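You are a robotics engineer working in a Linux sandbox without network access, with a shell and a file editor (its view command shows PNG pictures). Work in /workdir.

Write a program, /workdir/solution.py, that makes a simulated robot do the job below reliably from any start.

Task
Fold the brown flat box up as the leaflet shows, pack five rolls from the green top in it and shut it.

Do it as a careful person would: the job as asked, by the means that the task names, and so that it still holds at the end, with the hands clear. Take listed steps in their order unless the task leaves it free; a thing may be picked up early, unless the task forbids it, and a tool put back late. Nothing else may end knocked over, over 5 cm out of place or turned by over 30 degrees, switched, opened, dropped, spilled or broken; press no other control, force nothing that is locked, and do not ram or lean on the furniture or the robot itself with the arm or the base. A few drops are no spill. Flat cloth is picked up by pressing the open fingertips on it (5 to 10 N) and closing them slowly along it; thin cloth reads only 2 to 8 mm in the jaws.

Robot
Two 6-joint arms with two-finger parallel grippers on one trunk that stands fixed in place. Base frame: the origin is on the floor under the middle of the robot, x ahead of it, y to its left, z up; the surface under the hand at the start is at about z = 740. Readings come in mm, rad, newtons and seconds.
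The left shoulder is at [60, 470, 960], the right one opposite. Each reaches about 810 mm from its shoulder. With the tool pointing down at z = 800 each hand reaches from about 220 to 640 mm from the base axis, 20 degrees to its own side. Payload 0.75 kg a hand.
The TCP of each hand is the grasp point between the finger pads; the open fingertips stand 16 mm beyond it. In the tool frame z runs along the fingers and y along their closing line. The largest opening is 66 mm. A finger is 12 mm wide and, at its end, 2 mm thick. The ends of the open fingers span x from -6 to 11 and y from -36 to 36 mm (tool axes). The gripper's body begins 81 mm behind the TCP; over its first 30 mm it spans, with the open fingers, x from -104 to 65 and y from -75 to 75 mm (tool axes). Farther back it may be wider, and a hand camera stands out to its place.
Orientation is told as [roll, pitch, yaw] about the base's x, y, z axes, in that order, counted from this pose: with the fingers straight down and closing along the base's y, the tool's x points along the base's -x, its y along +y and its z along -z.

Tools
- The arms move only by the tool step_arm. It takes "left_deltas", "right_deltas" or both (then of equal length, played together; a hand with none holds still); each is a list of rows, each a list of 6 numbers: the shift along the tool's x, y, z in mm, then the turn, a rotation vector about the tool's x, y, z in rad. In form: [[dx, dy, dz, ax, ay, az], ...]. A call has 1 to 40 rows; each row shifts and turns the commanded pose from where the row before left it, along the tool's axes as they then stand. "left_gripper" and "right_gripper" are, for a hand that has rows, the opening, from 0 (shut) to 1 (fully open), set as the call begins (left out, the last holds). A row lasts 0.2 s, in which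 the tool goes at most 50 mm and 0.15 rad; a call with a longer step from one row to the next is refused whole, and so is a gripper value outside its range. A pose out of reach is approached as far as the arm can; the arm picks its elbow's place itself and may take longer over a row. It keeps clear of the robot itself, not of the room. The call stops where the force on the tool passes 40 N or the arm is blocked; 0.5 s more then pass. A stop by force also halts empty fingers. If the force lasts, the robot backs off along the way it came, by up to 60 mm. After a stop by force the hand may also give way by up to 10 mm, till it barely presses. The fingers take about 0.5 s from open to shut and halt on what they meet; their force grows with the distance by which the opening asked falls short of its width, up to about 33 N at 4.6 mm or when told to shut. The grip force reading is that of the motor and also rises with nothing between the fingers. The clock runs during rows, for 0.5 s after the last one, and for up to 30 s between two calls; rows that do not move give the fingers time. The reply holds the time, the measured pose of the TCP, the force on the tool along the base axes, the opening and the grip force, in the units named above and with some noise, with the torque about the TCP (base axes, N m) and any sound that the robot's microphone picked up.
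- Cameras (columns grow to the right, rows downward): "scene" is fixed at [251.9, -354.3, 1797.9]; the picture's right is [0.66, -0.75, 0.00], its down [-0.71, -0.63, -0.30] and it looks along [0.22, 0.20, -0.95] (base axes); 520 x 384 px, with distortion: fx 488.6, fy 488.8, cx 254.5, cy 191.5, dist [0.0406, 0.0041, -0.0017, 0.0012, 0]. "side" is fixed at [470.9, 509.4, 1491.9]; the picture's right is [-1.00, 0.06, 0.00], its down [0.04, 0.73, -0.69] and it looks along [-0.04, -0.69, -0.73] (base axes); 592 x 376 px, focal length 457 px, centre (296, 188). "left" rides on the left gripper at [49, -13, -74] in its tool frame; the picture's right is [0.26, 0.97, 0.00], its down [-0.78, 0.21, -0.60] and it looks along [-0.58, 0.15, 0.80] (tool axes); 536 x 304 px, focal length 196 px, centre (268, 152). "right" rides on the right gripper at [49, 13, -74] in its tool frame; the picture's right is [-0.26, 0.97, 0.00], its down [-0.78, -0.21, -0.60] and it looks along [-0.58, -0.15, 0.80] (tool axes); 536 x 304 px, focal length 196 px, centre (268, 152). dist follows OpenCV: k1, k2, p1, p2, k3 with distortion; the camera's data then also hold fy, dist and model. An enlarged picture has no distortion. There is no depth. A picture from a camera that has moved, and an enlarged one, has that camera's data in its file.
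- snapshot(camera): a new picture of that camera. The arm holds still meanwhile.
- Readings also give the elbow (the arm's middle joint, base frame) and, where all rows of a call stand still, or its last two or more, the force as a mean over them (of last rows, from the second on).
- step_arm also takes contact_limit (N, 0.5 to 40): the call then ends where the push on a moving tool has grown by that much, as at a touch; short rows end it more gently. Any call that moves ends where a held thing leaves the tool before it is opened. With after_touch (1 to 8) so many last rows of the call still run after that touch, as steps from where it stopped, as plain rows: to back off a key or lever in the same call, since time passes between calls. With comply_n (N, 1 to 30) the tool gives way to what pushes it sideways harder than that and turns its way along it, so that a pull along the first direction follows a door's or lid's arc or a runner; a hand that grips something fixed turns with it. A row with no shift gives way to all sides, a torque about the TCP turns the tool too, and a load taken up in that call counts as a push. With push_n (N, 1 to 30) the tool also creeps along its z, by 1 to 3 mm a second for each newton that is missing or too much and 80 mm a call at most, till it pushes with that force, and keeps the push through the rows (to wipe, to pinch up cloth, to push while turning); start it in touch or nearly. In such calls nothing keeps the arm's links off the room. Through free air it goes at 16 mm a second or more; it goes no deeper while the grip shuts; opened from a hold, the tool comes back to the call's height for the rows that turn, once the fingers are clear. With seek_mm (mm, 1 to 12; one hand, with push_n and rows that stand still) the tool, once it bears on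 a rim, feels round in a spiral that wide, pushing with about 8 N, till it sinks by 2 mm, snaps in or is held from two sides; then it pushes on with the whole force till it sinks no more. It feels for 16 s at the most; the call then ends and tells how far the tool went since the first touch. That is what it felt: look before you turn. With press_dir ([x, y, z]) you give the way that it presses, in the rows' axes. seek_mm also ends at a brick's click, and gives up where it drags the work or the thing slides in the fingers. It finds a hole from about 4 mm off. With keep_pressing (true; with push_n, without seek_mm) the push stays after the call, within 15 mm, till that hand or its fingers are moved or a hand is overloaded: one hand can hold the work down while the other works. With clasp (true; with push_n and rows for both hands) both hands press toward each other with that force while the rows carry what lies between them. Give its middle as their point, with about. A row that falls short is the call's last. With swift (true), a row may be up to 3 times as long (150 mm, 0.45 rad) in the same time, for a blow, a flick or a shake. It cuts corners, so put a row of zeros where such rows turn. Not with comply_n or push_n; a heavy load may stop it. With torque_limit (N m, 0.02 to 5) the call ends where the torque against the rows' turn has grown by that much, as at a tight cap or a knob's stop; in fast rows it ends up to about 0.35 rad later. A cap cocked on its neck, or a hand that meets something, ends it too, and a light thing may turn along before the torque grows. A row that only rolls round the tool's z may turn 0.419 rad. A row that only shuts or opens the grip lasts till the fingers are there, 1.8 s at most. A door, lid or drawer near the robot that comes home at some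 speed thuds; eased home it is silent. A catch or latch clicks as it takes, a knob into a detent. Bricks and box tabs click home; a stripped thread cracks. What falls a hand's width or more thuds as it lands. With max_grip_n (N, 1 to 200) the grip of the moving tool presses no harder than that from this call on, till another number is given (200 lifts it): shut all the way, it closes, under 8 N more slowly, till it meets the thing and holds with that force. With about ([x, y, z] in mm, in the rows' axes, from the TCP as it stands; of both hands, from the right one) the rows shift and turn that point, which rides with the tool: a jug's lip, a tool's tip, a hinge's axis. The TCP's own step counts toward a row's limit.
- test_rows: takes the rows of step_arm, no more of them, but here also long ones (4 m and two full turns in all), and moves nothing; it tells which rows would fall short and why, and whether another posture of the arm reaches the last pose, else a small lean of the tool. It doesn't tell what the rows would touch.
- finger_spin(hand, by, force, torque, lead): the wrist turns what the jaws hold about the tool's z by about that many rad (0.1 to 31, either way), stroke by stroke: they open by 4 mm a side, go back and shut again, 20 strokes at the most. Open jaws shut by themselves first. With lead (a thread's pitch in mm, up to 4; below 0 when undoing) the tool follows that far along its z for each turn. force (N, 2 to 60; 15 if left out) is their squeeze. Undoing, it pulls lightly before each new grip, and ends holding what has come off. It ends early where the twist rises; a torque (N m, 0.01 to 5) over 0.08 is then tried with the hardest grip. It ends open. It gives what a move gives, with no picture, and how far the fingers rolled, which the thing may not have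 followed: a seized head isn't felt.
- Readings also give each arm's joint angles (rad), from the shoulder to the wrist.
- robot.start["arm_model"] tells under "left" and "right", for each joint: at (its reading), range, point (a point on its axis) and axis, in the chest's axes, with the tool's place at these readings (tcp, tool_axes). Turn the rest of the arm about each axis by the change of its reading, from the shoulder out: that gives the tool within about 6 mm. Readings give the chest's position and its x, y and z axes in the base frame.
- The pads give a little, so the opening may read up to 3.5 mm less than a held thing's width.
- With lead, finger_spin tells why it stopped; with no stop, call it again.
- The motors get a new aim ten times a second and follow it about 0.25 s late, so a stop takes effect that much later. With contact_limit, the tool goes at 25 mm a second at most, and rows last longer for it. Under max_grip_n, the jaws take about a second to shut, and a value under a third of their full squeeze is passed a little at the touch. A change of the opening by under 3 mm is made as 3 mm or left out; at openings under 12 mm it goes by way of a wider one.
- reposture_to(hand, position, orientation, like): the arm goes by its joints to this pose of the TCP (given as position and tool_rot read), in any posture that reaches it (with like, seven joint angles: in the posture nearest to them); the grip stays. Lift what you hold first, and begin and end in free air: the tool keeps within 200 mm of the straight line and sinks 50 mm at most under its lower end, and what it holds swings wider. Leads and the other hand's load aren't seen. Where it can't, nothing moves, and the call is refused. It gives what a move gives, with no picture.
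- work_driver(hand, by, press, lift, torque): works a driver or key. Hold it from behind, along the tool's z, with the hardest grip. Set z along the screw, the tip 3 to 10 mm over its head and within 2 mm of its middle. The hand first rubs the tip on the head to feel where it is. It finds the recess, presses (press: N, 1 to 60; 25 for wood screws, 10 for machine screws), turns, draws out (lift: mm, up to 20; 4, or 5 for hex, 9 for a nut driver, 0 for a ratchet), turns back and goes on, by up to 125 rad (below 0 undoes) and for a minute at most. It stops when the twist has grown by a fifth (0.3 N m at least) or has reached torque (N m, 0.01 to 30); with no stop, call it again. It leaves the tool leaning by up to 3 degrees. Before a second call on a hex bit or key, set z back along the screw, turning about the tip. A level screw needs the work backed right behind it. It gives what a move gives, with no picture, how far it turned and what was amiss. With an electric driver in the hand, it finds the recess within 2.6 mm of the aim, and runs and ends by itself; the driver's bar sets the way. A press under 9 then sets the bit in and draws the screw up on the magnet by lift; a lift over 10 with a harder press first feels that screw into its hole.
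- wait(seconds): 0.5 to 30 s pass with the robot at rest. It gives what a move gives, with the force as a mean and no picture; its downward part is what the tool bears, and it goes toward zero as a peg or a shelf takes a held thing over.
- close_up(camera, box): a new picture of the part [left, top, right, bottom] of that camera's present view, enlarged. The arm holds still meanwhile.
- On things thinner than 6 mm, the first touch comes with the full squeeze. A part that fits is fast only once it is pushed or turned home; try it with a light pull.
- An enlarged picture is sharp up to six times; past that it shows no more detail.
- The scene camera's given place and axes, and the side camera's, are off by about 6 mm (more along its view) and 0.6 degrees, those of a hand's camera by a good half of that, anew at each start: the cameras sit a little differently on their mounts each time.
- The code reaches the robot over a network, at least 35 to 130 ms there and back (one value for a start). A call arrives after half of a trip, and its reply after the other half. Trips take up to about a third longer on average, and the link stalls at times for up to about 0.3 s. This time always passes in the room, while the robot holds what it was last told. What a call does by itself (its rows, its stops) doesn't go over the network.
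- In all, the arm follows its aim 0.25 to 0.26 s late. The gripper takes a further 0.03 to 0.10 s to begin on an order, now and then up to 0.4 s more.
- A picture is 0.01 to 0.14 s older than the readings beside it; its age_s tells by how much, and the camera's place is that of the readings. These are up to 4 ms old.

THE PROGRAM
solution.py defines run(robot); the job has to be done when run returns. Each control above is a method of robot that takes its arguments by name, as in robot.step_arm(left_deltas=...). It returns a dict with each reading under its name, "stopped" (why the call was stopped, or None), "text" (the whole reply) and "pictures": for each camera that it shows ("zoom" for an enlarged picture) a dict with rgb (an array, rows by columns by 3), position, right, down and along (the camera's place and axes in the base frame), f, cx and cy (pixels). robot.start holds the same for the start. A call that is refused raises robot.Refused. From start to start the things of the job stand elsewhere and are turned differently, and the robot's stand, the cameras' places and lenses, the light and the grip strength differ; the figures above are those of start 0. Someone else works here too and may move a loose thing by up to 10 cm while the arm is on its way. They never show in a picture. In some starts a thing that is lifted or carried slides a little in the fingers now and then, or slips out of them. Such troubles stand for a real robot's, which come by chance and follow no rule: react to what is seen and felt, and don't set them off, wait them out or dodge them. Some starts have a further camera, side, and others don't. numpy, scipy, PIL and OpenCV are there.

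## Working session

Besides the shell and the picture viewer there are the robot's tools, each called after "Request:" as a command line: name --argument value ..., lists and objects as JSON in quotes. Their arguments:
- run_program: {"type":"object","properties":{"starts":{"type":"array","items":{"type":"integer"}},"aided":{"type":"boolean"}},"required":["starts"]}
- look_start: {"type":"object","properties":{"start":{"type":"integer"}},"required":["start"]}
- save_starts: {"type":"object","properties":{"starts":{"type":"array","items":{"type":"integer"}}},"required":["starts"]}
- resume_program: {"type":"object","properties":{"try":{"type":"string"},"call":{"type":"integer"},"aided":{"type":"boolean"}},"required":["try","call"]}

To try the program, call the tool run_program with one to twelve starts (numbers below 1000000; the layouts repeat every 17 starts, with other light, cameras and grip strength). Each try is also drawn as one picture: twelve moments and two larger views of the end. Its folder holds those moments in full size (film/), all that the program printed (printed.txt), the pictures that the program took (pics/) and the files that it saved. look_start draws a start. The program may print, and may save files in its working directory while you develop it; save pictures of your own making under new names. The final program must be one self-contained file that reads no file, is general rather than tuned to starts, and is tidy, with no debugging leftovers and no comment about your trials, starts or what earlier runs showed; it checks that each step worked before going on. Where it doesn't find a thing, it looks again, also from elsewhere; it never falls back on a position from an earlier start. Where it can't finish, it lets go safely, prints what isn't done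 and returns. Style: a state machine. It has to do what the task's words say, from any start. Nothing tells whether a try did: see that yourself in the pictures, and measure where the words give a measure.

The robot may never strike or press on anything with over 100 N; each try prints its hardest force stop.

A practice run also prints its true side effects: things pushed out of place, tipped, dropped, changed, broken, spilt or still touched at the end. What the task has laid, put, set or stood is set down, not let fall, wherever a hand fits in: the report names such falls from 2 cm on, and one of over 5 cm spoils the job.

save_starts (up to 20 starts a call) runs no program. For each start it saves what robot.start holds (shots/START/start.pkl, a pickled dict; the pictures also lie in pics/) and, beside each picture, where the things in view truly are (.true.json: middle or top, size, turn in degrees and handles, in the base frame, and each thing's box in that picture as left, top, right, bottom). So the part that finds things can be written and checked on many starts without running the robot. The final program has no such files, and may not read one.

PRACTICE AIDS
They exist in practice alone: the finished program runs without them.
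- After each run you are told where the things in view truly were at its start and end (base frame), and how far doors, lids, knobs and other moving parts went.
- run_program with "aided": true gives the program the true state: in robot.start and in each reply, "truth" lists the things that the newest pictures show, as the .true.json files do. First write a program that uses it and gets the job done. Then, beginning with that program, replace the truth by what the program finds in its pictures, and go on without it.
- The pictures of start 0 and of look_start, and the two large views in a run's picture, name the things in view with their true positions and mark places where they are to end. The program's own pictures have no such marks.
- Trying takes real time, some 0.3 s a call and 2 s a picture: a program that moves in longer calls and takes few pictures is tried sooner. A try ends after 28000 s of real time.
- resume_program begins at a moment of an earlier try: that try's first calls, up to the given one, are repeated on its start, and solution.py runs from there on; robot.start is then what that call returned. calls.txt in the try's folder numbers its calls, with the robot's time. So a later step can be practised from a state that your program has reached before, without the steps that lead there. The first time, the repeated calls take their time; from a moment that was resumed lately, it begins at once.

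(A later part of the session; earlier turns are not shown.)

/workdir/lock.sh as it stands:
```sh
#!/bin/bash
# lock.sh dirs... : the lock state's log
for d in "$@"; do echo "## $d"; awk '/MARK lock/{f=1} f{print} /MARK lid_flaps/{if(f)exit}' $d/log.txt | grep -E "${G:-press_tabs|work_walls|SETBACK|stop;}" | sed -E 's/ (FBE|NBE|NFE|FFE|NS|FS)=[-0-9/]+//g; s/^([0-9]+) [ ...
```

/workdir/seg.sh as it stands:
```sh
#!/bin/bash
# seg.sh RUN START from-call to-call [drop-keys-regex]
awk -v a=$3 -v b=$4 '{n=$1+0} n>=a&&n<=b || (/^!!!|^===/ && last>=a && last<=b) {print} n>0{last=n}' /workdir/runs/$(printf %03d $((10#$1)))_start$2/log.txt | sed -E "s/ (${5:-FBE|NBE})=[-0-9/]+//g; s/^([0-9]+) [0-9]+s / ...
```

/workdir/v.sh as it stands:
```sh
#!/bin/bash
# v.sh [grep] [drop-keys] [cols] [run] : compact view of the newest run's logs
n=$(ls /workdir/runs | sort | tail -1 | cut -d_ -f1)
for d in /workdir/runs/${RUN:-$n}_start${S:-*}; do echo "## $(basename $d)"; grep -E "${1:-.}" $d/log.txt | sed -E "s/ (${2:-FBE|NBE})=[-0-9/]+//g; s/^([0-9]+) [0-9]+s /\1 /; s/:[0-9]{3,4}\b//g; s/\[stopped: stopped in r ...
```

Request:
resume_program --try "103_start6" --call 218 --aided true

```text
start 6: the program ran to its end; ended at 403 s after 49 calls; force stops 0; side effects: none; picture: runs/104_start6/film.png
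truly, at the start (base frame, mm): brown flat box middle [450.0, -174.0, 741.0], turned 171.0 degrees; roll middle [397.0, 75.0, 750.0], turned -90.0 degrees; brown flat box inside top [449.0, -176.0, 743.0], turned 171.0 degrees; roll middle [610.0, 74.0, 750.0], turned 110.0 degrees; roll middle [544.0, 189.0, 750.0], turned 81.0 degrees; roll middle [440.0, 222.0, 750.0], turned -47.0 degrees; roll middle [495.0, 76.0, 750.0], turned 17.0 degrees; brown flat box right side middle [318.0, -153.0, 741.0], turned to 0.0 degrees (shut 90.0, open 0.0); brown flat box front wall middle [467.0, -68.0, 741.0], turned to -0.0 degrees (shut 90.0, open 0.0); brown flat box right front ear middle [335.0, -47.0, 741.0], turned to -0.0 degrees (shut 90.0, open 0.0); brown flat box back wall middle [432.0, -281.0, 741.0], turned to -0.0 degrees (shut 90.0, open 0.0); brown flat box right back ear middle [301.0, -259.0, 741.0], turned to 0.0 degrees (shut 90.0, open 0.0); brown flat box wall top middle [472.0, -38.0, 741.0], turned to -0.0 degrees (shut 90.0, open 0.0); brown flat box inner wall middle [476.0, -9.0, 741.0], turned to -0.0 degrees (shut 90.0, open 0.0); brown flat box left side middle [581.0, -196.0, 741.0], turned to 0.0 degrees (shut 90.0, open 0.0); brown flat box left front ear middle [598.0, -90.0, 741.0], turned to -0.0 degrees (shut 90.0, open 0.0)
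truly, at the end (base frame, mm): brown flat box middle [415.0, -274.0, 742.0], turned -172.0 degrees; roll middle [330.0, 208.0, 750.0], turned 15.0 degrees; brown flat box inside top [415.0, -275.0, 743.0], turned -172.0 degrees; roll middle [383.0, 251.0, 750.0], turned -50.0 degrees; roll middle [604.0, 213.0, 750.0], turned 122.0 degrees; roll middle [440.0, 222.0, 750.0], turned -47.0 degrees; roll middle [544.0, 189.0, 750.0], turned 81.0 degrees; brown flat box right front ear middle [287.0, -183.0, 767.0], turned to -1.7 degrees (shut 90.0, open 0.0); brown flat box right side middle [303.0, -289.0, 767.0], turned to 76.4 degrees (shut 90.0, open 0.0); brown flat box front wall middle [400.0, -166.0, 742.0], turned to -0.1 degrees (shut 90.0, open 0.0); brown flat box wall top middle [396.0, -137.0, 743.0], turned to 17.5 degrees (shut 90.0, open 0.0); brown flat box inner wall middle [392.0, -109.0, 751.0], turned to -0.3 degrees (shut 90.0, open 0.0); brown flat box left front ear middle [512.0, -151.0, 767.0], turned to 0.1 degrees (shut 90.0, open 0.0); brown flat box left side middle [527.0, -258.0, 767.0], turned to 75.4 degrees (shut 90.0, open 0.0); brown flat box right back ear middle [317.0, -396.0, 767.0], turned to -1.7 degrees (shut 90.0, open 0.0); brown flat box back wall middle [430.0, -381.0, 741.0], turned to 0.0 degrees (shut 90.0, open 0.0)
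truly, parts that move: brown flat box right side turns from 90 (shut) to 0 (open) degrees: 0 at the start, 0 to 142 on the way, 76.4 at the end; brown flat box front wall turns from 90 (shut) to 0 (open) degrees: -0 at the start, -0.2 to 0.4 on the way, -0.1 at the end; brown flat box right front ear turns from 90 (shut) to 0 (open) degrees: -0 at the start, -15.6 to -0 on the way, -1.7 at the end; brown flat box back wall turns from 90 (shut) to 0 (open) degrees: -0 at the start, -0.1 to 1.6 on the way, 0 at the end; brown flat box right back ear turns from 90 (shut) to 0 (open) degrees: 0 at the start, -15.5 to 0 on the way, -1.7 at the end; brown flat box wall top turns from 90 (shut) to 0 (open) degrees: -0 at the start, -0 to 42.7 on the way, 17.5 at the end; brown flat box inner wall turns from 90 (shut) to 0 (open) degrees: -0 at the start, -1.5 to 14.9 on the way, -0.3 at the end; brown flat box left side turns from 90 (shut) to 0 (open) degrees: 0 at the start, 0 to 138.6 on the way, 75.4 at the end
```

```bash
cd /workdir; ./v.sh "fold:|SEE|SETB" "FBE|NBE|FFE|NFE|FS|NS" 130
```

```text
## 104_start6
220 SEE right measure_flap ok box 396 -250 0.6 err [-1.9 -2.4  0.6] rim=3/-0
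222 SEE right measure_flap ok box 396 -251 0.6 err [-1.9 -3.2  0.6] rim=3/-0
224 SEE right fold_flap ok box 396 -250 0.5 err [-1.7 -2.4  0.5]
231 fold R1 tip 2,164,2 miss 2,-0,2 w59 g6 F2,1,25 | rim=1 box 399 -248 0 
232 fold R12 tip -1,156,10 miss -1,-2,2 w58 g7 F7,12,13 | inner=9 rim=10 box 401 -253 2 
233 fold R9 tip -2,151,17 miss -2,-3,1 w57 g4 F4,11,16 | inner=14 rim=20 box 403 -255 3 
234 fold R6 tip -3,145,22 miss -3,-3,0 w55 g4 F3,10,27 | inner=15 rim=32 box 405 -258 4 
235 fold R1 tip 0,142,25 miss 0,-2,3 w50 g0 F-3,-1,-1 | inner=-2 rim=10 box 405 -258 4 [held 1]
237 fold R1 tip -1,142,23 miss -1,-3,1 w50 g0 F3,3,2 | inner=-2 rim=10 box 405 -258 4 
238 fold R4 tip 3,149,19 miss 3,-1,4 w60 g0 F-8,-6,3 | inner=-2 rim=10 box 406 -258 4 
239 fold R4 tip 3,153,10 miss 3,-1,3 w59 g0 F-6,-7,8 | inner=-2 rim=10 box 405 -258 4 
240 fold R5 tip 0,154,78 miss 0,0,-1 w60 g0 F-1,-0,-6 | inner=-2 rim=10 box 404 -258 4 
242 SEE right measure_flap ok box 402 -260 4.4 err [-1.7 -1.5  0.4] rim=11/10
244 SEE right measure_flap ok box 400 -261 4.4 err [-3.6 -2.8  0.4] rim=13/10
246 SEE right fold_flap ok box 401 -260 4.4 err [-3.2 -1.9  0.4]
253 fold R1 tip 1,160,2 miss 1,-2,2 w62 g7 F3,3,27 | inner=-1 rim=10 box 404 -257 4 
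254 fold R13 tip -0,155,11 miss -0,0,2 w61 g8 F8,13,14 | inner=6 rim=21 box 407 -261 6 
255 fold R6 tip -1,147,18 miss -1,-2,1 w58 g3 F4,11,15 | inner=12 rim=31 box 412 -266 7 
256 fold R6 tip -2,140,23 miss -2,-3,1 w56 g3 F3,10,30 | inner=14 rim=43 box 414 -269 8 
257 fold R1 tip 2,137,23 miss 2,-3,1 w53 g0 F-3,-1,2 | rim=18 box 415 -273 8 [held 1]
259 fold R1 tip 2,137,23 miss 2,-3,1 w52 g0 F5,2,5 | rim=18 box 415 -273 8 
260 fold R4 tip 3,145,18 miss 3,-2,3 w61 g0 F-6,-3,1 | rim=18 box 415 -273 8 
261 fold R4 tip 5,148,8 miss 5,-3,2 w62 g0 F-7,-8,9 | rim=18 box 415 -274 8 
262 fold R5 tip 2,149,76 miss 2,-2,-2 w62 g0 F0,-1,-6 | rim=18 box 415 -274 8 
264 SEE right measure_flap ok box 411 -276 8.1 err [-4.1 -1.8  0.1] rim=18/18
266 SEE right measure_flap ok box 411 -277 8.2 err [-4.2 -2.7  0.2] rim=23/18
```

```bash
cd /workdir; N=30 G="press_tabs|work_walls|SETBACK|stop;|squeeze|let_front" ./lock.sh runs/103_start1; awk '/MARK lock/{f=1} f' runs/103_start1/log.txt | grep -A22 SETBACK | head -40 | sed -E 's/ (FBE|NBE|NFE|FFE|NS|FS)=[-0-9/]+//g' | cut -c1-210
```

```text
## runs/103_start1
519 P R8 tip 87,69,116 miss 3,3,16 w66 g0 F-15,-14,-0 | inner=108 rim=70 box 391 -86 -1 UP 746 2 
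520 SEE right P ok box 387 -93 -1.9 err [-3.5 -6.6 -0.9] rim=65/70
521 P R7 tip 87,81,75 miss 3,2,12 w14 g0 F4,2,4 | inner=109 rim=70 box 391 -86 -1 UP 746 1 
522 P R1 tip 85,80,65 miss 1,1,2 w14 g0 F-10,-11,4 | inner=109 rim=70 box 391 -86 -1 UP 746 1 
523 P R1 tip 85,80,63 miss 1,1,0 w14 g0 F-8,-8,3 | inner=109 rim=69 box 391 -86 -1 UP 746 2 
524 P R8 tip 85,80,60 miss 1,1,4 w14 g0 F4,8,12 | inner=109 rim=71 box 391 -85 0 UP 746 3 
525 P R7 tip 85,79,59 miss 1,-0,4 w14 g0 F-4,3,20 | inner=107 rim=73 box 390 -86 -1 UP 747 3 
526 W L4 tip -45,81,12 miss -4,0,-7 w9 g20 F-6,17,6 | inner=99 rim=82 box 389 -85 -1 [heard: click, click]
527 W L2 tip -44,81,12 miss -4,1,-7 w20 g0 F-2,4,-0 | inner=96 rim=84 box 389 -85 -2 [left hand out of reach, approached as f
!!! SETBACK lock left hand out of reach, approached as far as the arm can send:881 <- set_width:916 <- W <- P:1572 <- lock:17
   STOP ([-5.6, 5.5, 0.8], [-3.4, -3.0, 0.8]) after [1.2, -0.5, -0.3] [-2.8, -2.6, 6.1]
!!! SETBACK front_wall stopped in row 6 (right hand): the force on the tool passed its limit at 58 N (the readings are from a
589 squeeze L1 tip -49,78,19 miss 1,-0,-0 w16 g0 F-5,12,3 | inner=91 rim=88 box 381 -103 -3 
590 squeeze L3 tip -48,77,19 miss 2,-1,0 w8 g22 F-3,5,3 | inner=92 rim=89 box 382 -103 -3 
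591 let_front_go L2 tip -48,78,19 miss 2,-0,0 w34 g0 F-2,5,0 | inner=91 rim=88 box 382 -103 -3 
592 let_front_go L4 tip -52,79,87 miss -2,1,2 w34 g0 F0,1,-7 | inner=91 rim=88 box 382 -103 -3 
!!! SETBACK lock left hand out of reach, approached as far as the arm can send:881 <- set_width:916 <- work_walls:1588 <- press_tabs_home:1572 <- lock:1788
529 844s let_go:1922 L2 tip -45,82,10 miss -0,1,-2 w32 g0 F-2,5,0 | front=90 inner=91 rim=88 box 389 -85 -2 
530 845s let_go:1923 L5 tip -77,74,71 miss -6,-0,-8 w32 g0 F0,2,-8 | front=90 inner=90 rim=89 box 389 -85 -2 
531 846s let_go:1922 R2 tip 85,72,55 miss 1,-2,-0 w28 g0 F-6,-3,19 | front=90 inner=90 rim=89 box 386 -86 -1 
532 848s let_go:1923 R6 tip 82,35,100 miss -1,-10,-25 w30 g0 F13,12,-4 | front=90 inner=90 rim=89 box 383 -103 -3 
533 852s park:1220 L16 tip -108,515,242 miss -2,-5,-2 w66 g0 F12,-3,1 | front=90 inner=90 rim=89 box 383 -103 -3 
534 857s park:1220 R22 tip -70,-514,249 miss 3,-4,5 w66 g0 F-7,5,-5 | FW=1 box 383 -103 -3 
535 SEE scene locate:1247 ok clash 0.01 0.2s box 376 -108 -2.7 err [-6.8 -5.   0.3] 
536 SEE scene recover:1933 ok clash 0.02 1.3s box 376 -108 -2.8 err [-6.5 -5.1  0.2] 
=== MARK front_wall.536 real 435
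537 863s pin:1314 L19 tip -3,200,103 miss -3,0,-7 w66 g0 F-10,9,1 | front=90 inner=90 rim=89 box 383 -103 -3 
538 868s pin:1315 R19 tip -4,-84,72 miss -4,-16,-20 w46 g0 F-5,-6,3 | front=90 inner=90 rim=89 box 383 -103 -3 
539 869s pin:1315 R1 tip -6,-73,78 miss -6,-5,-14 w46 g0 F3,-0,-6 | front=90 inner=90 rim=89 box 383 -103 -3 
540 870s pin:1316 R4 tip -4,-78,5 miss -4,-10,-8 w47 g2 F-10,-10,20 | front=90 inner=90 rim=89 box 384 -102 -3 
541 871s pin:1316 R1 tip -1,-72,7 miss -1,-4,-5 w46 g0 F-3,-3,1 | front=90 inner=90 rim=89 box 387 -100 -3 
   stop; stopped in row 6 (right hand): the force on the tool passed its limit at 58 N (the readings are from after the stop); the commanded pose is now the measured one forces before ([-5.6, 5.5, 0.8], [-3.4, 
542 873s pin:1318 R6 tip -1,-73,5 miss -1,-5,2 w46 g0 F-3,-3,6 | front=90 inner=90 rim=89 box 387 -100 -3 [stopped: stopped in row 6 (right hand): the force on the tool passed its limit at 58]
!!! SETBACK front_wall stopped in row 6 (right hand): the force on the tool passed its limit at 58 N (the readings are from after the stop); the commanded pose is now the measured one send:881 <- pin:1318 <- fr
544 874s let_go:1922 L2 tip -2,198,103 miss -0,0,0 w66 g0 F1,-1,1 | front=90 inner=90 rim=89 box 388 -99 -3 
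545 876s let_go:1923 L6 tip -2,224,179 miss -1,0,5 w66 g0 F-2,-1,-8 | front=90 inner=90 rim=89 box 388 -99 -3 
546 878s let_go:1922 R2 tip -0,-73,6 miss 0,0,0 w58 g0 F-0,0,6 | front=90 inner=90 rim=89 box 383 -99 -3 
547 879s let_go:1923 R6 tip 3,-105,76 miss 3,0,3 w58 g0 F7,6,-7 | FW=1 rim=89 box 382 -100 -3 
548 884s park:1220 L20 tip -103,533,247 miss 2,-1,3 w66 g0 F12,-2,2 | FW=1 rim=89 box 382 -100 -3 
549 889s park:1220 R23 tip -58,-493,245 miss -2,2,1 w66 g0 F-7,5,-4 | FW=1 box 382 -100 -3 
550 SEE scene locate:1247 ok clash 0.02 0.2s box 375 -105 -3.1 err [-7.  -5.2 -0.1] 
551 SEE scene recover:1933 ok clash 0.01 1.6s box 376 -105 -3.2 err [-6.2 -5.4 -0.2] 
=== MARK front_wall.551 real 449
552 895s pin:1314 L19 tip 2,197,118 miss 2,-3,8 w66 g0 F-9,9,2 | front=90 inner=90 rim=89 box 382 -100 -3 
553 900s pin:1315 R19 tip -5,-67,91 miss -5,1,-1 w46 g0 F-5,-4,3 | front=90 inner=90 rim=89 box 382 -100 -3 
554 900s pin:1315 R1 tip -3,-70,90 miss -3,-2,-2 w46 g0 F-9,-5,2 | front=90 inner=90 rim=89 box 382 -100 -3 
555 902s pin:1316 R4 tip 2,-69,12 miss 2,-1,0 w46 g0 F-6,-5,6 | front=90 inner=90 rim=89 box 382 -100 -3 
556 903s pin:1316 R1 tip 1,-66,13 miss 1,2,1 w46 g0 F10,6,-7 | front=90 inner=90 rim=89 box 382 -100 -3 
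557 904s pin:1318 R6 tip 1,-67,5 miss 1,1,1 w45 g0 F1,5,28 | front=90 inner=90 rim=89 box 382 -100 -3 
558 909s look_at_front:1448 L20 tip -45,125,127 miss -0,1,2 w66 g0 F-6,8,2 | front=90 inner=90 rim=89 box 382 -100 -3 
559 SEE left look_at_front:1448 ok clash 0.01 0.9s box 375 -104 -3.6 err [-6.6 -4.4 -0.6] front=89/90 rim=49/89 inner=55/90
=== MARK lip_over.559 real 457
560 914s roll_lip_over:1500 L15 tip -29,221,52 miss 6,-5,9 w5 g0 F2,-1,4 | front=90 inner=90 rim=89 box 382 -101 -3 
561 915s unpin:1324 R6 tip -0,-68,100 miss -1,1,2 w46 g0 F-0,-1,-7 | front=90 inner=90 rim=89 box 381 -102 -3 
562 917s hold_side:1474 R7 tip -117,-26,76 miss -1,-1,1 w49 g0 F7,9,-5 | front=90 inner=90 rim=89 box 381 -102 -3 
563 918s hold_side:1476 R3 tip -118,-23,31 miss -2,2,1 w49 g0 F2,1,4 | front=90 inner=90 rim=89 box 381 -102 -3 
```

```bash
cd /workdir; ./seg.sh 103 11 570 588 "FBE|NBE|FFE|NFE" 150; ./seg.sh 103 11 975 1012 "FBE|NBE|FFE|NFE" 170;  python3 lk.py 103/11:993 2>&1 | tail -3
```

```text
570 squeeze L3 tip -51,76,20 miss -1,-2,1 w9 g9 F-0,2,6 | FS=88 front=90 inner=119 NS=88 rim=60 box 398 -83 -1 
=== MARK lock.570 real 479
571 press_tabs_home R8 tip 86,65,99 miss 2,-1,-1 w66 g0 F-15,-15,-0 | FS=88 front=90 inner=119 NS=88 rim=61 box 398 -83 -1 
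572 SEE right press_tabs_home ok clash 0.01 0.1s box 396 -85 -1.2 err [-1.8 -2.  -0.2] rim=65/61 inner=110/119
573 press_tabs_home R7 tip 84,76,60 miss -0,-3,-3 w14 g0 F3,3,4 | FS=88 front=90 inner=119 NS=88 rim=61 box 398 -83 -1 
574 press_tabs_home R1 tip 83,78,60 miss -1,-1,-3 w14 g0 F8,8,-5 | FS=88 front=90 inner=119 NS=88 rim=61 box 398 -83 -1 
575 press_tabs_home R1 tip 86,81,66 miss 2,2,3 w14 g0 F0,-0,-6 | FS=88 front=90 inner=119 NS=88 rim=61 box 398 -83 -1 
576 press_tabs_home R1 tip 84,79,65 miss 0,0,2 w14 g0 F19,16,-4 | FS=88 front=90 inner=119 NS=88 rim=61 box 398 -83 -1 
577 press_tabs_home R8 tip 84,78,58 miss -0,-1,2 w14 g0 F7,7,16 | FS=88 front=90 inner=118 NS=88 rim=61 box 398 -83 -1 
578 press_tabs_home R7 tip 83,78,57 miss -1,-1,2 w14 g0 F10,15,23 | FS=88 front=90 inner=112 NS=88 rim=68 box 398 -83 -1 
579 work_walls L4 tip -42,81,19 miss -1,-4,-0 w9 g32 F-2,9,5 | FS=89 front=90 inner=106 NS=89 rim=74 box 398 -83 -1 
580 work_walls L4 tip -42,82,19 miss -2,-4,-1 w10 g33 F-5,14,10 | FS=89 front=90 inner=101 NS=89 rim=80 box 398 -83 -1 [heard: click, click]
581 work_walls L2 tip -48,85,10 miss -7,-1,-10 w20 g0 F-2,6,3 | FS=89 front=90 inner=101 NS=89 rim=78 box 399 -82 -1 
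582 work_walls L3 tip -43,84,21 miss -2,0,1 w20 g0 F6,-14,-5 | FS=89 front=90 inner=101 NS=89 rim=78 box 400 -81 -2 
583 press_tabs_home R4 tip 85,81,79 miss 1,2,4 w14 g0 F1,-0,-7 | FS=89 front=90 inner=101 NS=89 rim=78 box 401 -75 -1 
584 press_tabs_home R3 tip 84,19,111 miss -0,-1,1 w14 g0 F14,12,-2 | FS=89 front=90 inner=101 NS=89 rim=78 box 401 -75 -1 
585 let_front_go L2 tip -43,84,20 miss -2,1,1 w34 g0 F7,-16,-5 | FS=89 front=90 inner=101 NS=89 rim=78 box 401 -75 -1 
586 let_front_go L3 tip -40,82,86 miss 1,-1,2 w34 g0 F-1,0,-6 | FS=89 front=90 inner=101 NS=89 rim=78 box 401 -75 -1 
587 look_at_front L8 tip -47,124,125 miss -2,0,1 w66 g0 F10,-14,-3 | FS=89 front=90 inner=101 NS=89 rim=78 box 401 -75 -1 
588 SEE left look_at_front ok clash 0.01 0.9s box 399 -75 -1.7 err [-1.8  0.3 -0.7] front=90/90 rim=82/78 inner=98/101
=== MARK lid_flaps.588 real 494
975 tuck_in L6 tip 3,70,89 miss 3,1,-0 w0 g24 F-7,8,5 | back=90 front=52 inner=71 lid=66 rim=44 tuck=92 box 399 30 2 
976 tuck_in L1 tip 3,69,90 miss 3,0,0 w0 g24 F3,2,-4 | back=90 front=52 inner=71 lid=66 rim=44 tuck=95 box 399 30 2 
977 tuck_in L2 tip 3,61,87 miss 3,2,-1 w0 g24 F-7,9,4 | back=90 front=52 inner=71 lid=66 rim=44 tuck=112 box 399 30 2 
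978 tuck_in L1 tip 2,58,87 miss 2,-1,-1 w0 g24 F2,4,-5 | back=90 front=52 inner=71 lid=66 rim=44 tuck=118 box 399 30 2 
979 lower_lid R2 tip 4,-62,51 miss 4,-2,2 w66 g0 F-10,-13,11 | back=90 front=52 inner=71 lid=66 rim=44 tuck=120 box 399 31 2 
980 lower_lid R1 tip 4,-62,51 miss 4,-2,2 w66 g0 F-9,-9,12 | back=90 front=52 inner=71 lid=66 rim=44 tuck=121 box 399 31 2 
981 lower_lid R1 tip 4,-64,49 miss 4,-4,-0 w66 g0 F-5,-7,11 | back=88 front=52 inner=71 lid=71 rim=44 tuck=122 box 399 31 2 
982 tuck_in L3 tip 5,61,76 miss 5,-1,-1 w0 g23 F1,2,4 | back=86 front=52 inner=71 lid=76 rim=44 tuck=112 box 399 31 2 
983 lower_lid R2 tip 4,-64,45 miss 4,-5,0 w66 g0 F-8,-9,12 | back=86 front=52 inner=71 lid=77 rim=44 tuck=112 box 399 31 2 
984 tuck_in L2 tip 4,65,71 miss 4,-1,0 w0 g24 F2,1,4 | back=86 front=48 inner=71 lid=79 rim=44 tuck=105 box 399 31 2 
985 lower_lid R2 tip 4,-63,43 miss 4,-5,0 w66 g1 F-7,-9,13 | back=87 front=48 inner=71 lid=80 rim=44 tuck=104 box 399 31 2 
986 tuck_in L2 tip 5,68,67 miss 5,-2,1 w0 g24 F2,-1,4 | back=87 front=44 inner=71 lid=82 rim=44 tuck=98 box 399 31 2 
987 tuck_in L6 tip 3,131,98 miss 3,-1,1 w0 g24 F8,-5,-7 | back=87 FW=94 front=38 inner=71 lid=84 rim=43 tuck=85 box 399 31 2 
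988 lower_lid R2 tip 4,-63,35 miss 4,-5,-3 w66 g0 F-5,-7,11 | back=88 FW=94 front=38 inner=71 lid=88 rim=43 tuck=83 box 399 31 2 
989 lower_lid R2 tip 4,-62,31 miss 4,-5,-3 w66 g0 F-4,-5,10 | back=88 FW=94 front=39 inner=71 lid=92 rim=43 tuck=80 box 399 31 2 
990 shut R7 tip 0,-106,87 miss 0,1,-0 w66 g0 F10,7,-7 | back=88 front=39 inner=71 lid=92 rim=43 tuck=80 box 399 33 2 
=== MARK check.990 real 830
991 park R17 tip -113,-630,240 miss -0,-1,-4 w66 g0 F-7,5,-5 | FS=89 FW=94 front=39 inner=71 lid=92 rim=43 tuck=80 box 399 33 2 
992 check L14 tip -30,149,112 miss 0,-1,2 w66 g0 F10,-7,-3 | front=39 inner=71 lid=92 NS=89 NW=90 rim=43 tuck=80 box 399 33 2 
993 SEE left check FAIL clash 0.36 1.0s box 395 32 1.3 err [-3.5 -1.3 -0.7] front=90/39 rim=74/43 inner=102/71 lid=90/92 tuck=88/80
993 SEE left check FAIL clash 0.36 1.0s box 395 32 1.3 err [-3.5 -1.3 -0.7] front=90/39 rim=74/43 inner=102/71 lid=90/92 tuck=88/80
!!! SETBACK check the box does not look as expected observe <- look_from:1262 <- check:1899
994 let_go L2 tip -30,149,112 miss -0,0,0 w66 g0 F9,-6,-3 | front=39 inner=71 lid=92 NS=89 NW=90 rim=43 tuck=80 box 399 33 2 
995 let_go L6 tip -36,163,188 miss -1,1,2 w66 g0 F0,-1,-6 | front=39 inner=71 lid=92 NS=89 NW=90 rim=43 tuck=80 box 399 33 2 
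996 park L14 tip -89,398,243 miss -0,-2,-1 w66 g0 F9,-3,1 | front=39 inner=71 rim=43 box 399 33 2 
997 SEE scene locate ok clash 0.17 0.2s box 397 72 1.5 err [-1.9 39.  -0.5] front=90/39 rim=74/43 inner=102/71
998 SEE scene recover ok clash 0.11 1.2s box 397 72 1.5 err [-2.1 38.8 -0.5] front=90/39 rim=74/43 inner=101/71
998 SEE scene recover ok clash 0.11 0.4s box 397 72 1.5 err [-2.2 38.8 -0.5] front=90/39 rim=74/43 inner=101/71
=== MARK shut.998 real 840
999 look_at_lid R14 tip -147,-173,200 miss 3,-3,-0 w66 g0 F-4,-11,-3 | back=88 lid=92 NS=89 NW=90 box 399 33 2 
1000 SEE right look_at_lid FAIL clash 0.26 1.0s box 397 72 1.5 err [-2.2 38.8 -0.5] back=32/88 lid=123/92
1000 SEE right look_at_lid ok clash 0.23 1.0s box 396 59 2.1 err [-3.5 25.9  0.1] back=49/88 lid=105/92
1001 shut L14 tip -3,128,77 miss -3,-0,-1 w66 g0 F-3,4,4 | front=39 inner=71 lid=92 NS=89 NW=90 rim=43 tuck=80 box 399 33 2 
1002 SEE left shut ok clash 0.16 0.1s box 398 57 1.4 err [-1.2 24.2 -0.6] front=90/39 rim=74/43 inner=101/71 lid=106/92 tuck=90/80
1003 shut L7 tip 4,86,44 miss 4,1,4 w0 g24 F-7,7,5 | FS=89 FW=94 front=40 inner=71 lid=92 rim=43 tuck=80 box 399 21 2 
1004 shut L1 tip 3,86,41 miss 3,1,1 w0 g24 F-7,6,6 | FS=89 FW=94 front=35 inner=71 lid=92 rim=43 tuck=80 box 399 18 3 
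1005 shut R17 tip 2,-348,38 miss 2,0,-1 w20 g0 F-8,-0,5 | FS=89 FW=94 front=35 inner=71 lid=92 rim=43 tuck=80 box 399 17 3 
1006 push_back_wall_up R9 tip 3,-135,8 miss 3,-0,-1 w20 g0 F-8,-8,6 | back=88 front=35 inner=71 lid=92 rim=43 tuck=80 box 399 17 3 
1007 push_back_wall_up R1 tip 3,-135,8 miss 3,-0,-1 w20 g0 F7,2,-7 | back=88 front=35 inner=71 lid=92 rim=43 tuck=80 box 399 17 3 
1008 push_back_wall_up R16 tip 19,-117,32 miss 19,-24,-6 w18 g0 F-10,-34,11 | back=91 front=44 inner=51 rim=70 tuck=84 box 411 30 6 UP 753 8 
1009 push_back_wall_up R1 tip 21,-115,34 miss 21,-22,-4 w17 g0 F5,-36,-0 | back=91 front=46 inner=48 rim=71 tuck=85 box 413 31 6 UP 754 9 
1010 push_back_wall_up R4 tip 21,-107,55 miss 21,-15,6 w18 g0 F3,-28,0 | back=91 front=54 inner=44 rim=73 tuck=89 box 413 35 6 UP 765 17 
1011 push_back_wall_up R3 tip 25,-110,47 miss 25,-29,1 w19 g0 F8,1,-3 | back=91 front=51 inner=54 rim=64 tuck=84 box 415 35 6 UP 757 11 [force]
!!! SETBACK shut stopped in row 3 (right hand): the force on the tool passed its limit at 40 N (the readings are from after the stop); the commanded pose is now the measu
```

```bash
cd /workdir; awk '$1>=588' runs/103_start11/log.txt | grep -v SEE | grep "rim=" | sed -E 's/^([0-9]+) [0-9]+s ([a-z_]+):[0-9]+ ([LR][0-9]+) tip ([-0-9,]+) miss ([-0-9,]+) (w[0-9]+) g[0-9]+ (F[-0-9,]+).*(front=[0-9]+).*(inner=[0-9]+).*(rim=[0-9]+).*/\1 \2 \3 \4 \5 \6 \7 \8 \9/' | awk '{k=$8" "$9; if(k!=p)print; p=k}' | cut -c1-150 | head -20; grep -n "heard" runs/103_start11/log.txt | cut -c1-40,150-260
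```

```text
589 park L16 -116,501,240 1,-0,-4 w66 F9,-2,1 front=90 inner=101
856 hold_front L14 -40,80,73 0,2,-4 w36 F-7,13,1 front=90 inner=102
860 hold_front L2 -39,78,17 1,-0,2 w8 F9,-13,-0 front=90 inner=103
871 hold_front L2 1,80,16 1,2,0 w8 F1,1,6 front=90 inner=104
876 crease_back R17 -1,-98,175 -1,-1,-3 w20 F-8,-9,1 front=90 inner=105
966 swing_lid_up R11 -0,-65,91 -0,-1,-1 w66 F1,0,6 front=90 inner=107
968 swing_lid_up R4 1,-68,69 1,0,1 w66 F-8,-6,8 front=89 inner=85
969 swing_lid_up R1 1,-68,68 1,0,1 w66 F-8,-8,7 front=89 inner=71
970 lower_lid R3 2,-67,61 2,1,2 w66 F-8,-7,7 front=88 inner=71
973 tuck_in L9 1,90,109 1,0,2 w0 F-8,5,3 front=52 inner=71
984 tuck_in L2 4,65,71 4,-1,0 w0 F2,1,4 front=48 inner=71
986 tuck_in L2 5,68,67 5,-2,1 w0 F2,-1,4 front=44 inner=71
987 tuck_in L6 3,131,98 3,-1,1 w0 F8,-5,-7 front=38 inner=71
989 lower_lid R2 4,-62,31 4,-5,-3 w66 F-4,-5,10 front=39 inner=71
1003 shut L7 4,86,44 4,1,4 w0 F-7,7,5 front=40 inner=71
1004 shut L1 3,86,41 3,1,1 w0 F-7,6,6 front=35 inner=71
1008 push_back_wall_up R16 19,-117,32 19,-24,-6 w18 F-10,-34,11 front=44 inner=51
1009 push_back_wall_up R1 21,-115,34 21,-22,-4 w17 F5,-36,-0 front=46 inner=48
1010 push_back_wall_up R4 21,-107,55 21,-15,6 w18 F3,-28,0 front=54 inner=44
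1011 push_back_wall_up R3 25,-110,47 25,-29,1 w19 F8,1,-3 front=51 inner=54
587:580 936s work_walls:1587 L4 tip -42, 398 -83 -1 [heard: click, click]
```

```bash
cd /workdir; for d in runs/103_start*; do echo "$d: $(awk '/MARK lid_flaps/{print p; exit} /rim=/&&!/SEE/{p=$0}' $d/log.txt | grep -oE '(inner|rim)=[0-9]+' | tr '\n' ' ') end: $(grep SHOT $d/log.txt | grep -oE '(inner|rim|front)=[0-9]+' | tr '\n' ' ')"; done
```

```text
runs/103_start1: inner=91 rim=88  end: front=90 inner=94 rim=85 
runs/103_start11: inner=101 rim=78  end: front=46 inner=57 rim=54 
runs/103_start13: inner=90 rim=89  end: front=90 inner=94 rim=85 
runs/103_start15: inner=99 rim=80  end: front=90 inner=104 rim=75 
runs/103_start16: inner=96 rim=83  end: front=90 inner=97 rim=82 
runs/103_start2: inner=97 rim=82  end: front=90 inner=97 rim=82 
runs/103_start4: inner=88 rim=91  end: front=90 inner=91 rim=88 
runs/103_start5: inner=90 rim=89  end: front=90 inner=94 rim=86 
runs/103_start6:  end: front=90 inner=73 rim=23 
runs/103_start7: inner=100 rim=80  end: front=90 inner=106 rim=72 
```

```bash
cd /workdir; awk '/MARK pack/{f=1} /MARK shut/{f=0} f' runs/103_start15/log.txt | grep -v "SEE" | sed -E 's/ (FBE|NBE|NFE|FFE|NS|FS|FW|NW|tuck|front|rim|inner|back|lid)=[-0-9/]+//g; s/^([0-9]+) [0-9]+s /\1 /' | cut -c1-170 | grep -B7 -A22 SETBACK | head -60; ls runs/103_start15; grep -i "fall" -r runs/103_start15/*.txt | cut -c1-300 | head
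```

```text
821 carry:1676 L1 tip -114,143,30 miss 1,-1,1 w66 g0 F1,-3,4 | box 392 29 1 
822 carry:1676 L1 tip -114,144,28 miss 1,0,-1 w66 g0 F2,-3,4 | box 392 29 1 
823 carry:1677 L2 tip -114,144,7 miss 1,-0,0 w66 g0 F1,-3,4 | box 392 29 1 
824 carry:1677 L1 tip -115,144,6 miss 1,0,-1 w66 g0 F2,-3,5 | box 392 29 1 
825 carry:1678 L2 tip -115,145,6 miss 1,0,-1 w52 g29 F-2,3,5 | box 392 29 1 
   stop; stopped in row 9 (left hand): the held thing left the tool; the commanded pose is now the measured one forces before ([-2.3, 2.5, 5.2], [-0.5, 0.3, -0.4]) after 
826 carry:1682 L9 tip -51,-37,56 miss -3,6,-16 w0 g23 F11,-19,-1 | box 392 29 1 [stopped: stopped in row 9 (left hand): the held thing left the tool; the commanded p]
!!! SETBACK pack stopped in row 9 (left hand): the held thing left the tool; the commanded pose is now the measured one send:881 <- move:903 <- travel:933 <- carry:1682 <
828 let_go:1922 L2 tip -52,-35,49 miss -1,2,-7 w30 g0 F-2,1,2 | box 392 29 1 
829 let_go:1923 L5 tip -51,-35,119 miss -1,2,-5 w30 g0 F-1,2,-7 | box 392 29 1 
830 park:1220 L17 tip -95,401,242 miss -2,-1,-2 w66 g0 F10,-3,2 | box 392 29 1 
=== MARK pack.831 real 714
832 rolls_in_box:1294 L14 tip -44,88,119 miss -4,3,-6 w66 g0 F-8,11,-2 | box 392 29 1 
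834 carry:1667 L8 tip -58,-11,58 miss -4,2,-6 w66 g0 F1,0,4 | box 392 29 1 
836 carry:1676 L2 tip -60,-11,27 miss -4,2,-4 w66 g0 F3,-3,4 | box 392 29 1 
837 carry:1676 L1 tip -60,-11,27 miss -3,2,-5 w66 g0 F0,-0,-5 | box 392 29 1 
838 carry:1677 L2 tip -58,-11,7 miss -2,2,-3 w66 g0 F2,-4,3 | box 392 29 1 
839 carry:1677 L1 tip -57,-10,6 miss -1,3,-3 w66 g0 F-1,2,-5 | box 392 29 1 
840 carry:1678 L2 tip -56,-11,7 miss 0,2,-2 w52 g29 F3,-5,1 | box 392 29 1 
841 carry:1682 L14 tip -50,-42,29 miss -2,1,-5 w52 g29 F-11,21,1 | box 392 29 1 
842 carry:1682 L1 tip -50,-43,32 miss -2,-0,-2 w52 g29 F-1,2,-5 | box 392 29 1 
843 set_down:1688 L2 tip -52,-40,7 miss -4,3,-3 w52 g29 F-1,4,3 | box 392 29 1 
844 set_down:1688 L1 tip -51,-41,7 miss -3,2,-4 w52 g30 F-10,17,4 | box 392 29 1 
845 set_down:1690 L1 tip -50,-41,7 miss -2,2,-4 w60 g0 F-9,17,4 | box 392 29 1 
846 set_down:1691 L4 tip -48,-42,79 miss -0,1,-0 w60 g0 F-2,3,-6 | box 392 29 1 
847 rolls_in_box:1294 L8 tip -42,86,122 miss -2,1,-3 w66 g0 F10,-13,-1 | box 392 29 1 
849 carry:1667 L8 tip -2,178,53 miss -2,-0,1 w66 g0 F2,-2,4 | box 392 29 1 
851 carry:1676 L1 tip -1,180,29 miss -1,-1,0 w66 g0 F2,-2,4 | box 392 29 1 
852 carry:1677 L2 tip -1,180,6 miss -1,-0,-1 w66 g0 F3,-3,4 | box 392 29 1 
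853 carry:1677 L1 tip -1,181,6 miss -1,0,-1 w66 g0 F1,-1,3 | box 392 29 1 
calls.txt
end.png
film
film.png
log.txt
looks.pkl
marks.pkl
pics
printed.txt
solution.py
```

```bash
cd /workdir; grep -h "left the tool\|held thing" runs/*/log.txt | grep "carry\|set_down" | grep -v SETBACK | sed -E 's/ (FBE|NBE|NFE|FFE|NS|FS|FW|NW|tuck|front|rim|inner|back|lid)=[-0-9/]+//g' | cut -c1-130; grep -l "SETBACK pack\|SETBACK clear" runs/*/log.txt | tr '\n' ' '; for s in 5 13 15; do grep -c "carry:1682 L[0-9][0-9]*" runs/103_start$s/log.txt;  grep "carry:1682 L" runs/103_start$s/log.txt | grep -v " L1 " | cut -c1-60 | tr '\n' ';'; done
```

```text
40 67s carry:1616 L9 tip 35,519,34 miss 7,-12,0 w0 g18 F-0,1,0 |  box 481 -305 17 [stopped: stopped in row 8 (left hand): the held
720 1132s carry:1682 L13 tip -53,79,69 miss -101,122,-3 w0 g18 F-2,1,-1 | box 406 63 0 [stopped: stopped in row 5 (left hand): the
826 1352s carry:1682 L9 tip -51,-37,56 miss -3,6,-16 w0 g23 F11,-19,-1 | box 392 29 1 [stopped: stopped in row 9 (left hand): the 
28 54s carry:1682 L9 tip -9,507,35 miss 25,-43,1 w0 g15 F0,0,2 |  box 481 -305 17 [stopped: stopped in row 6 (left hand): the held
runs/062_start2/log.txt runs/062_start5/log.txt runs/064_start5/log.txt runs/065_start7/log.txt runs/067_start1/log.txt runs/068_start11/log.txt runs/068_start5/log.txt runs/068_start7/log.txt runs/070_start11/log.txt runs/070_start5/log.txt runs/082_start3/log.txt runs/098_start0/log.txt runs/098_start10/log.txt runs/103_start13/log.txt runs/103_start15/log.txt runs/103_start5/log.txt 20
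28 54s carry:1682 L9 tip -9,507,35 miss 25,-43,1 w0 g15 F0,0;44 77s carry:1682 L8 tip -34,553,31 miss -0,3,-3 w52 g23 F4,;56 93s carry:1682 L8 tip 28,529,31 miss -0,-1,-3 w53 g22 F6,;69 110s carry:1682 L8 tip 93,504,37 miss 2,-6,3 w53 g22 F7,-;82 131s carry:1682 L20 tip 155,489,38 miss 3,-3,4 w52 g22 F1;110 178s carry:1682 L14 tip 215,474,33 miss 1,1,-1 w52 g22 F;784 1337s carry:1682 L16 tip 48,-41,67 miss 0,2,-5 w53 g21 F;798 1356s carry:1682 L16 tip -48,-41,69 miss 0,2,-3 w52 g22 ;813 1378s carry:1682 L15 tip 47,38,66 miss -1,1,-6 w52 g22 F;826 1397s carry:1682 L9 tip -50,40,67 miss -2,3,-5 w52 g22 F;840 1416s carry:1682 L9 tip -1,-6,73 miss -1,-3,1 w52 g22 F-;16
28 50s carry:1682 L8 tip -270,356,34 miss 1,-1,0 w53 g21 F10;40 64s carry:1682 L8 tip -207,369,36 miss -0,-1,2 w53 g21 F1;53 79s carry:1682 L9 tip -144,382,35 miss -0,-3,1 w53 g21 F1;66 93s carry:1682 L9 tip 18,418,31 miss 1,-1,-3 w52 g21 F-24;720 1132s carry:1682 L13 tip -53,79,69 miss -101,122,-3 w0 g;735 1154s carry:1682 L16 tip 43,-43,61 miss -5,0,-11 w53 g21;750 1174s carry:1682 L16 tip -50,-42,71 miss -2,1,-0 w52 g21;765 1194s carry:1682 L10 tip 48,38,71 miss 0,1,-1 w53 g21 F1;777 1210s carry:1682 L16 tip -48,38,73 miss 0,1,1 w53 g21 F-;794 1236s carry:1682 L9 tip -3,-2,65 miss -3,1,-7 w52 g21 F-;15
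37 64s carry:1682 L9 tip -149,362,33 miss 2,0,-1 w52 g29 F9,;48 78s carry:1682 L8 tip -87,365,33 miss -0,-2,-1 w53 g29 F1;60 92s carry:1682 L8 tip -199,402,33 miss 1,-1,-1 w52 g29 F6;811 1334s carry:1682 L16 tip 50,-43,65 miss 1,1,-7 w52 g29 F;826 1352s carry:1682 L9 tip -51,-37,56 miss -3,6,-16 w0 g23 ;841 1376s carry:1682 L14 tip -50,-42,29 miss -2,1,-5 w52 g29;855 1394s carry:1682 L16 tip 46,37,69 miss -2,-0,-3 w53 g29 ;869 1413s carry:1682 L15 tip -49,38,69 miss -1,1,-3 w52 g29 ;883 1430s carry:1682 L9 tip -1,-1,71 miss -1,2,-1 w53 g29 F-;
```

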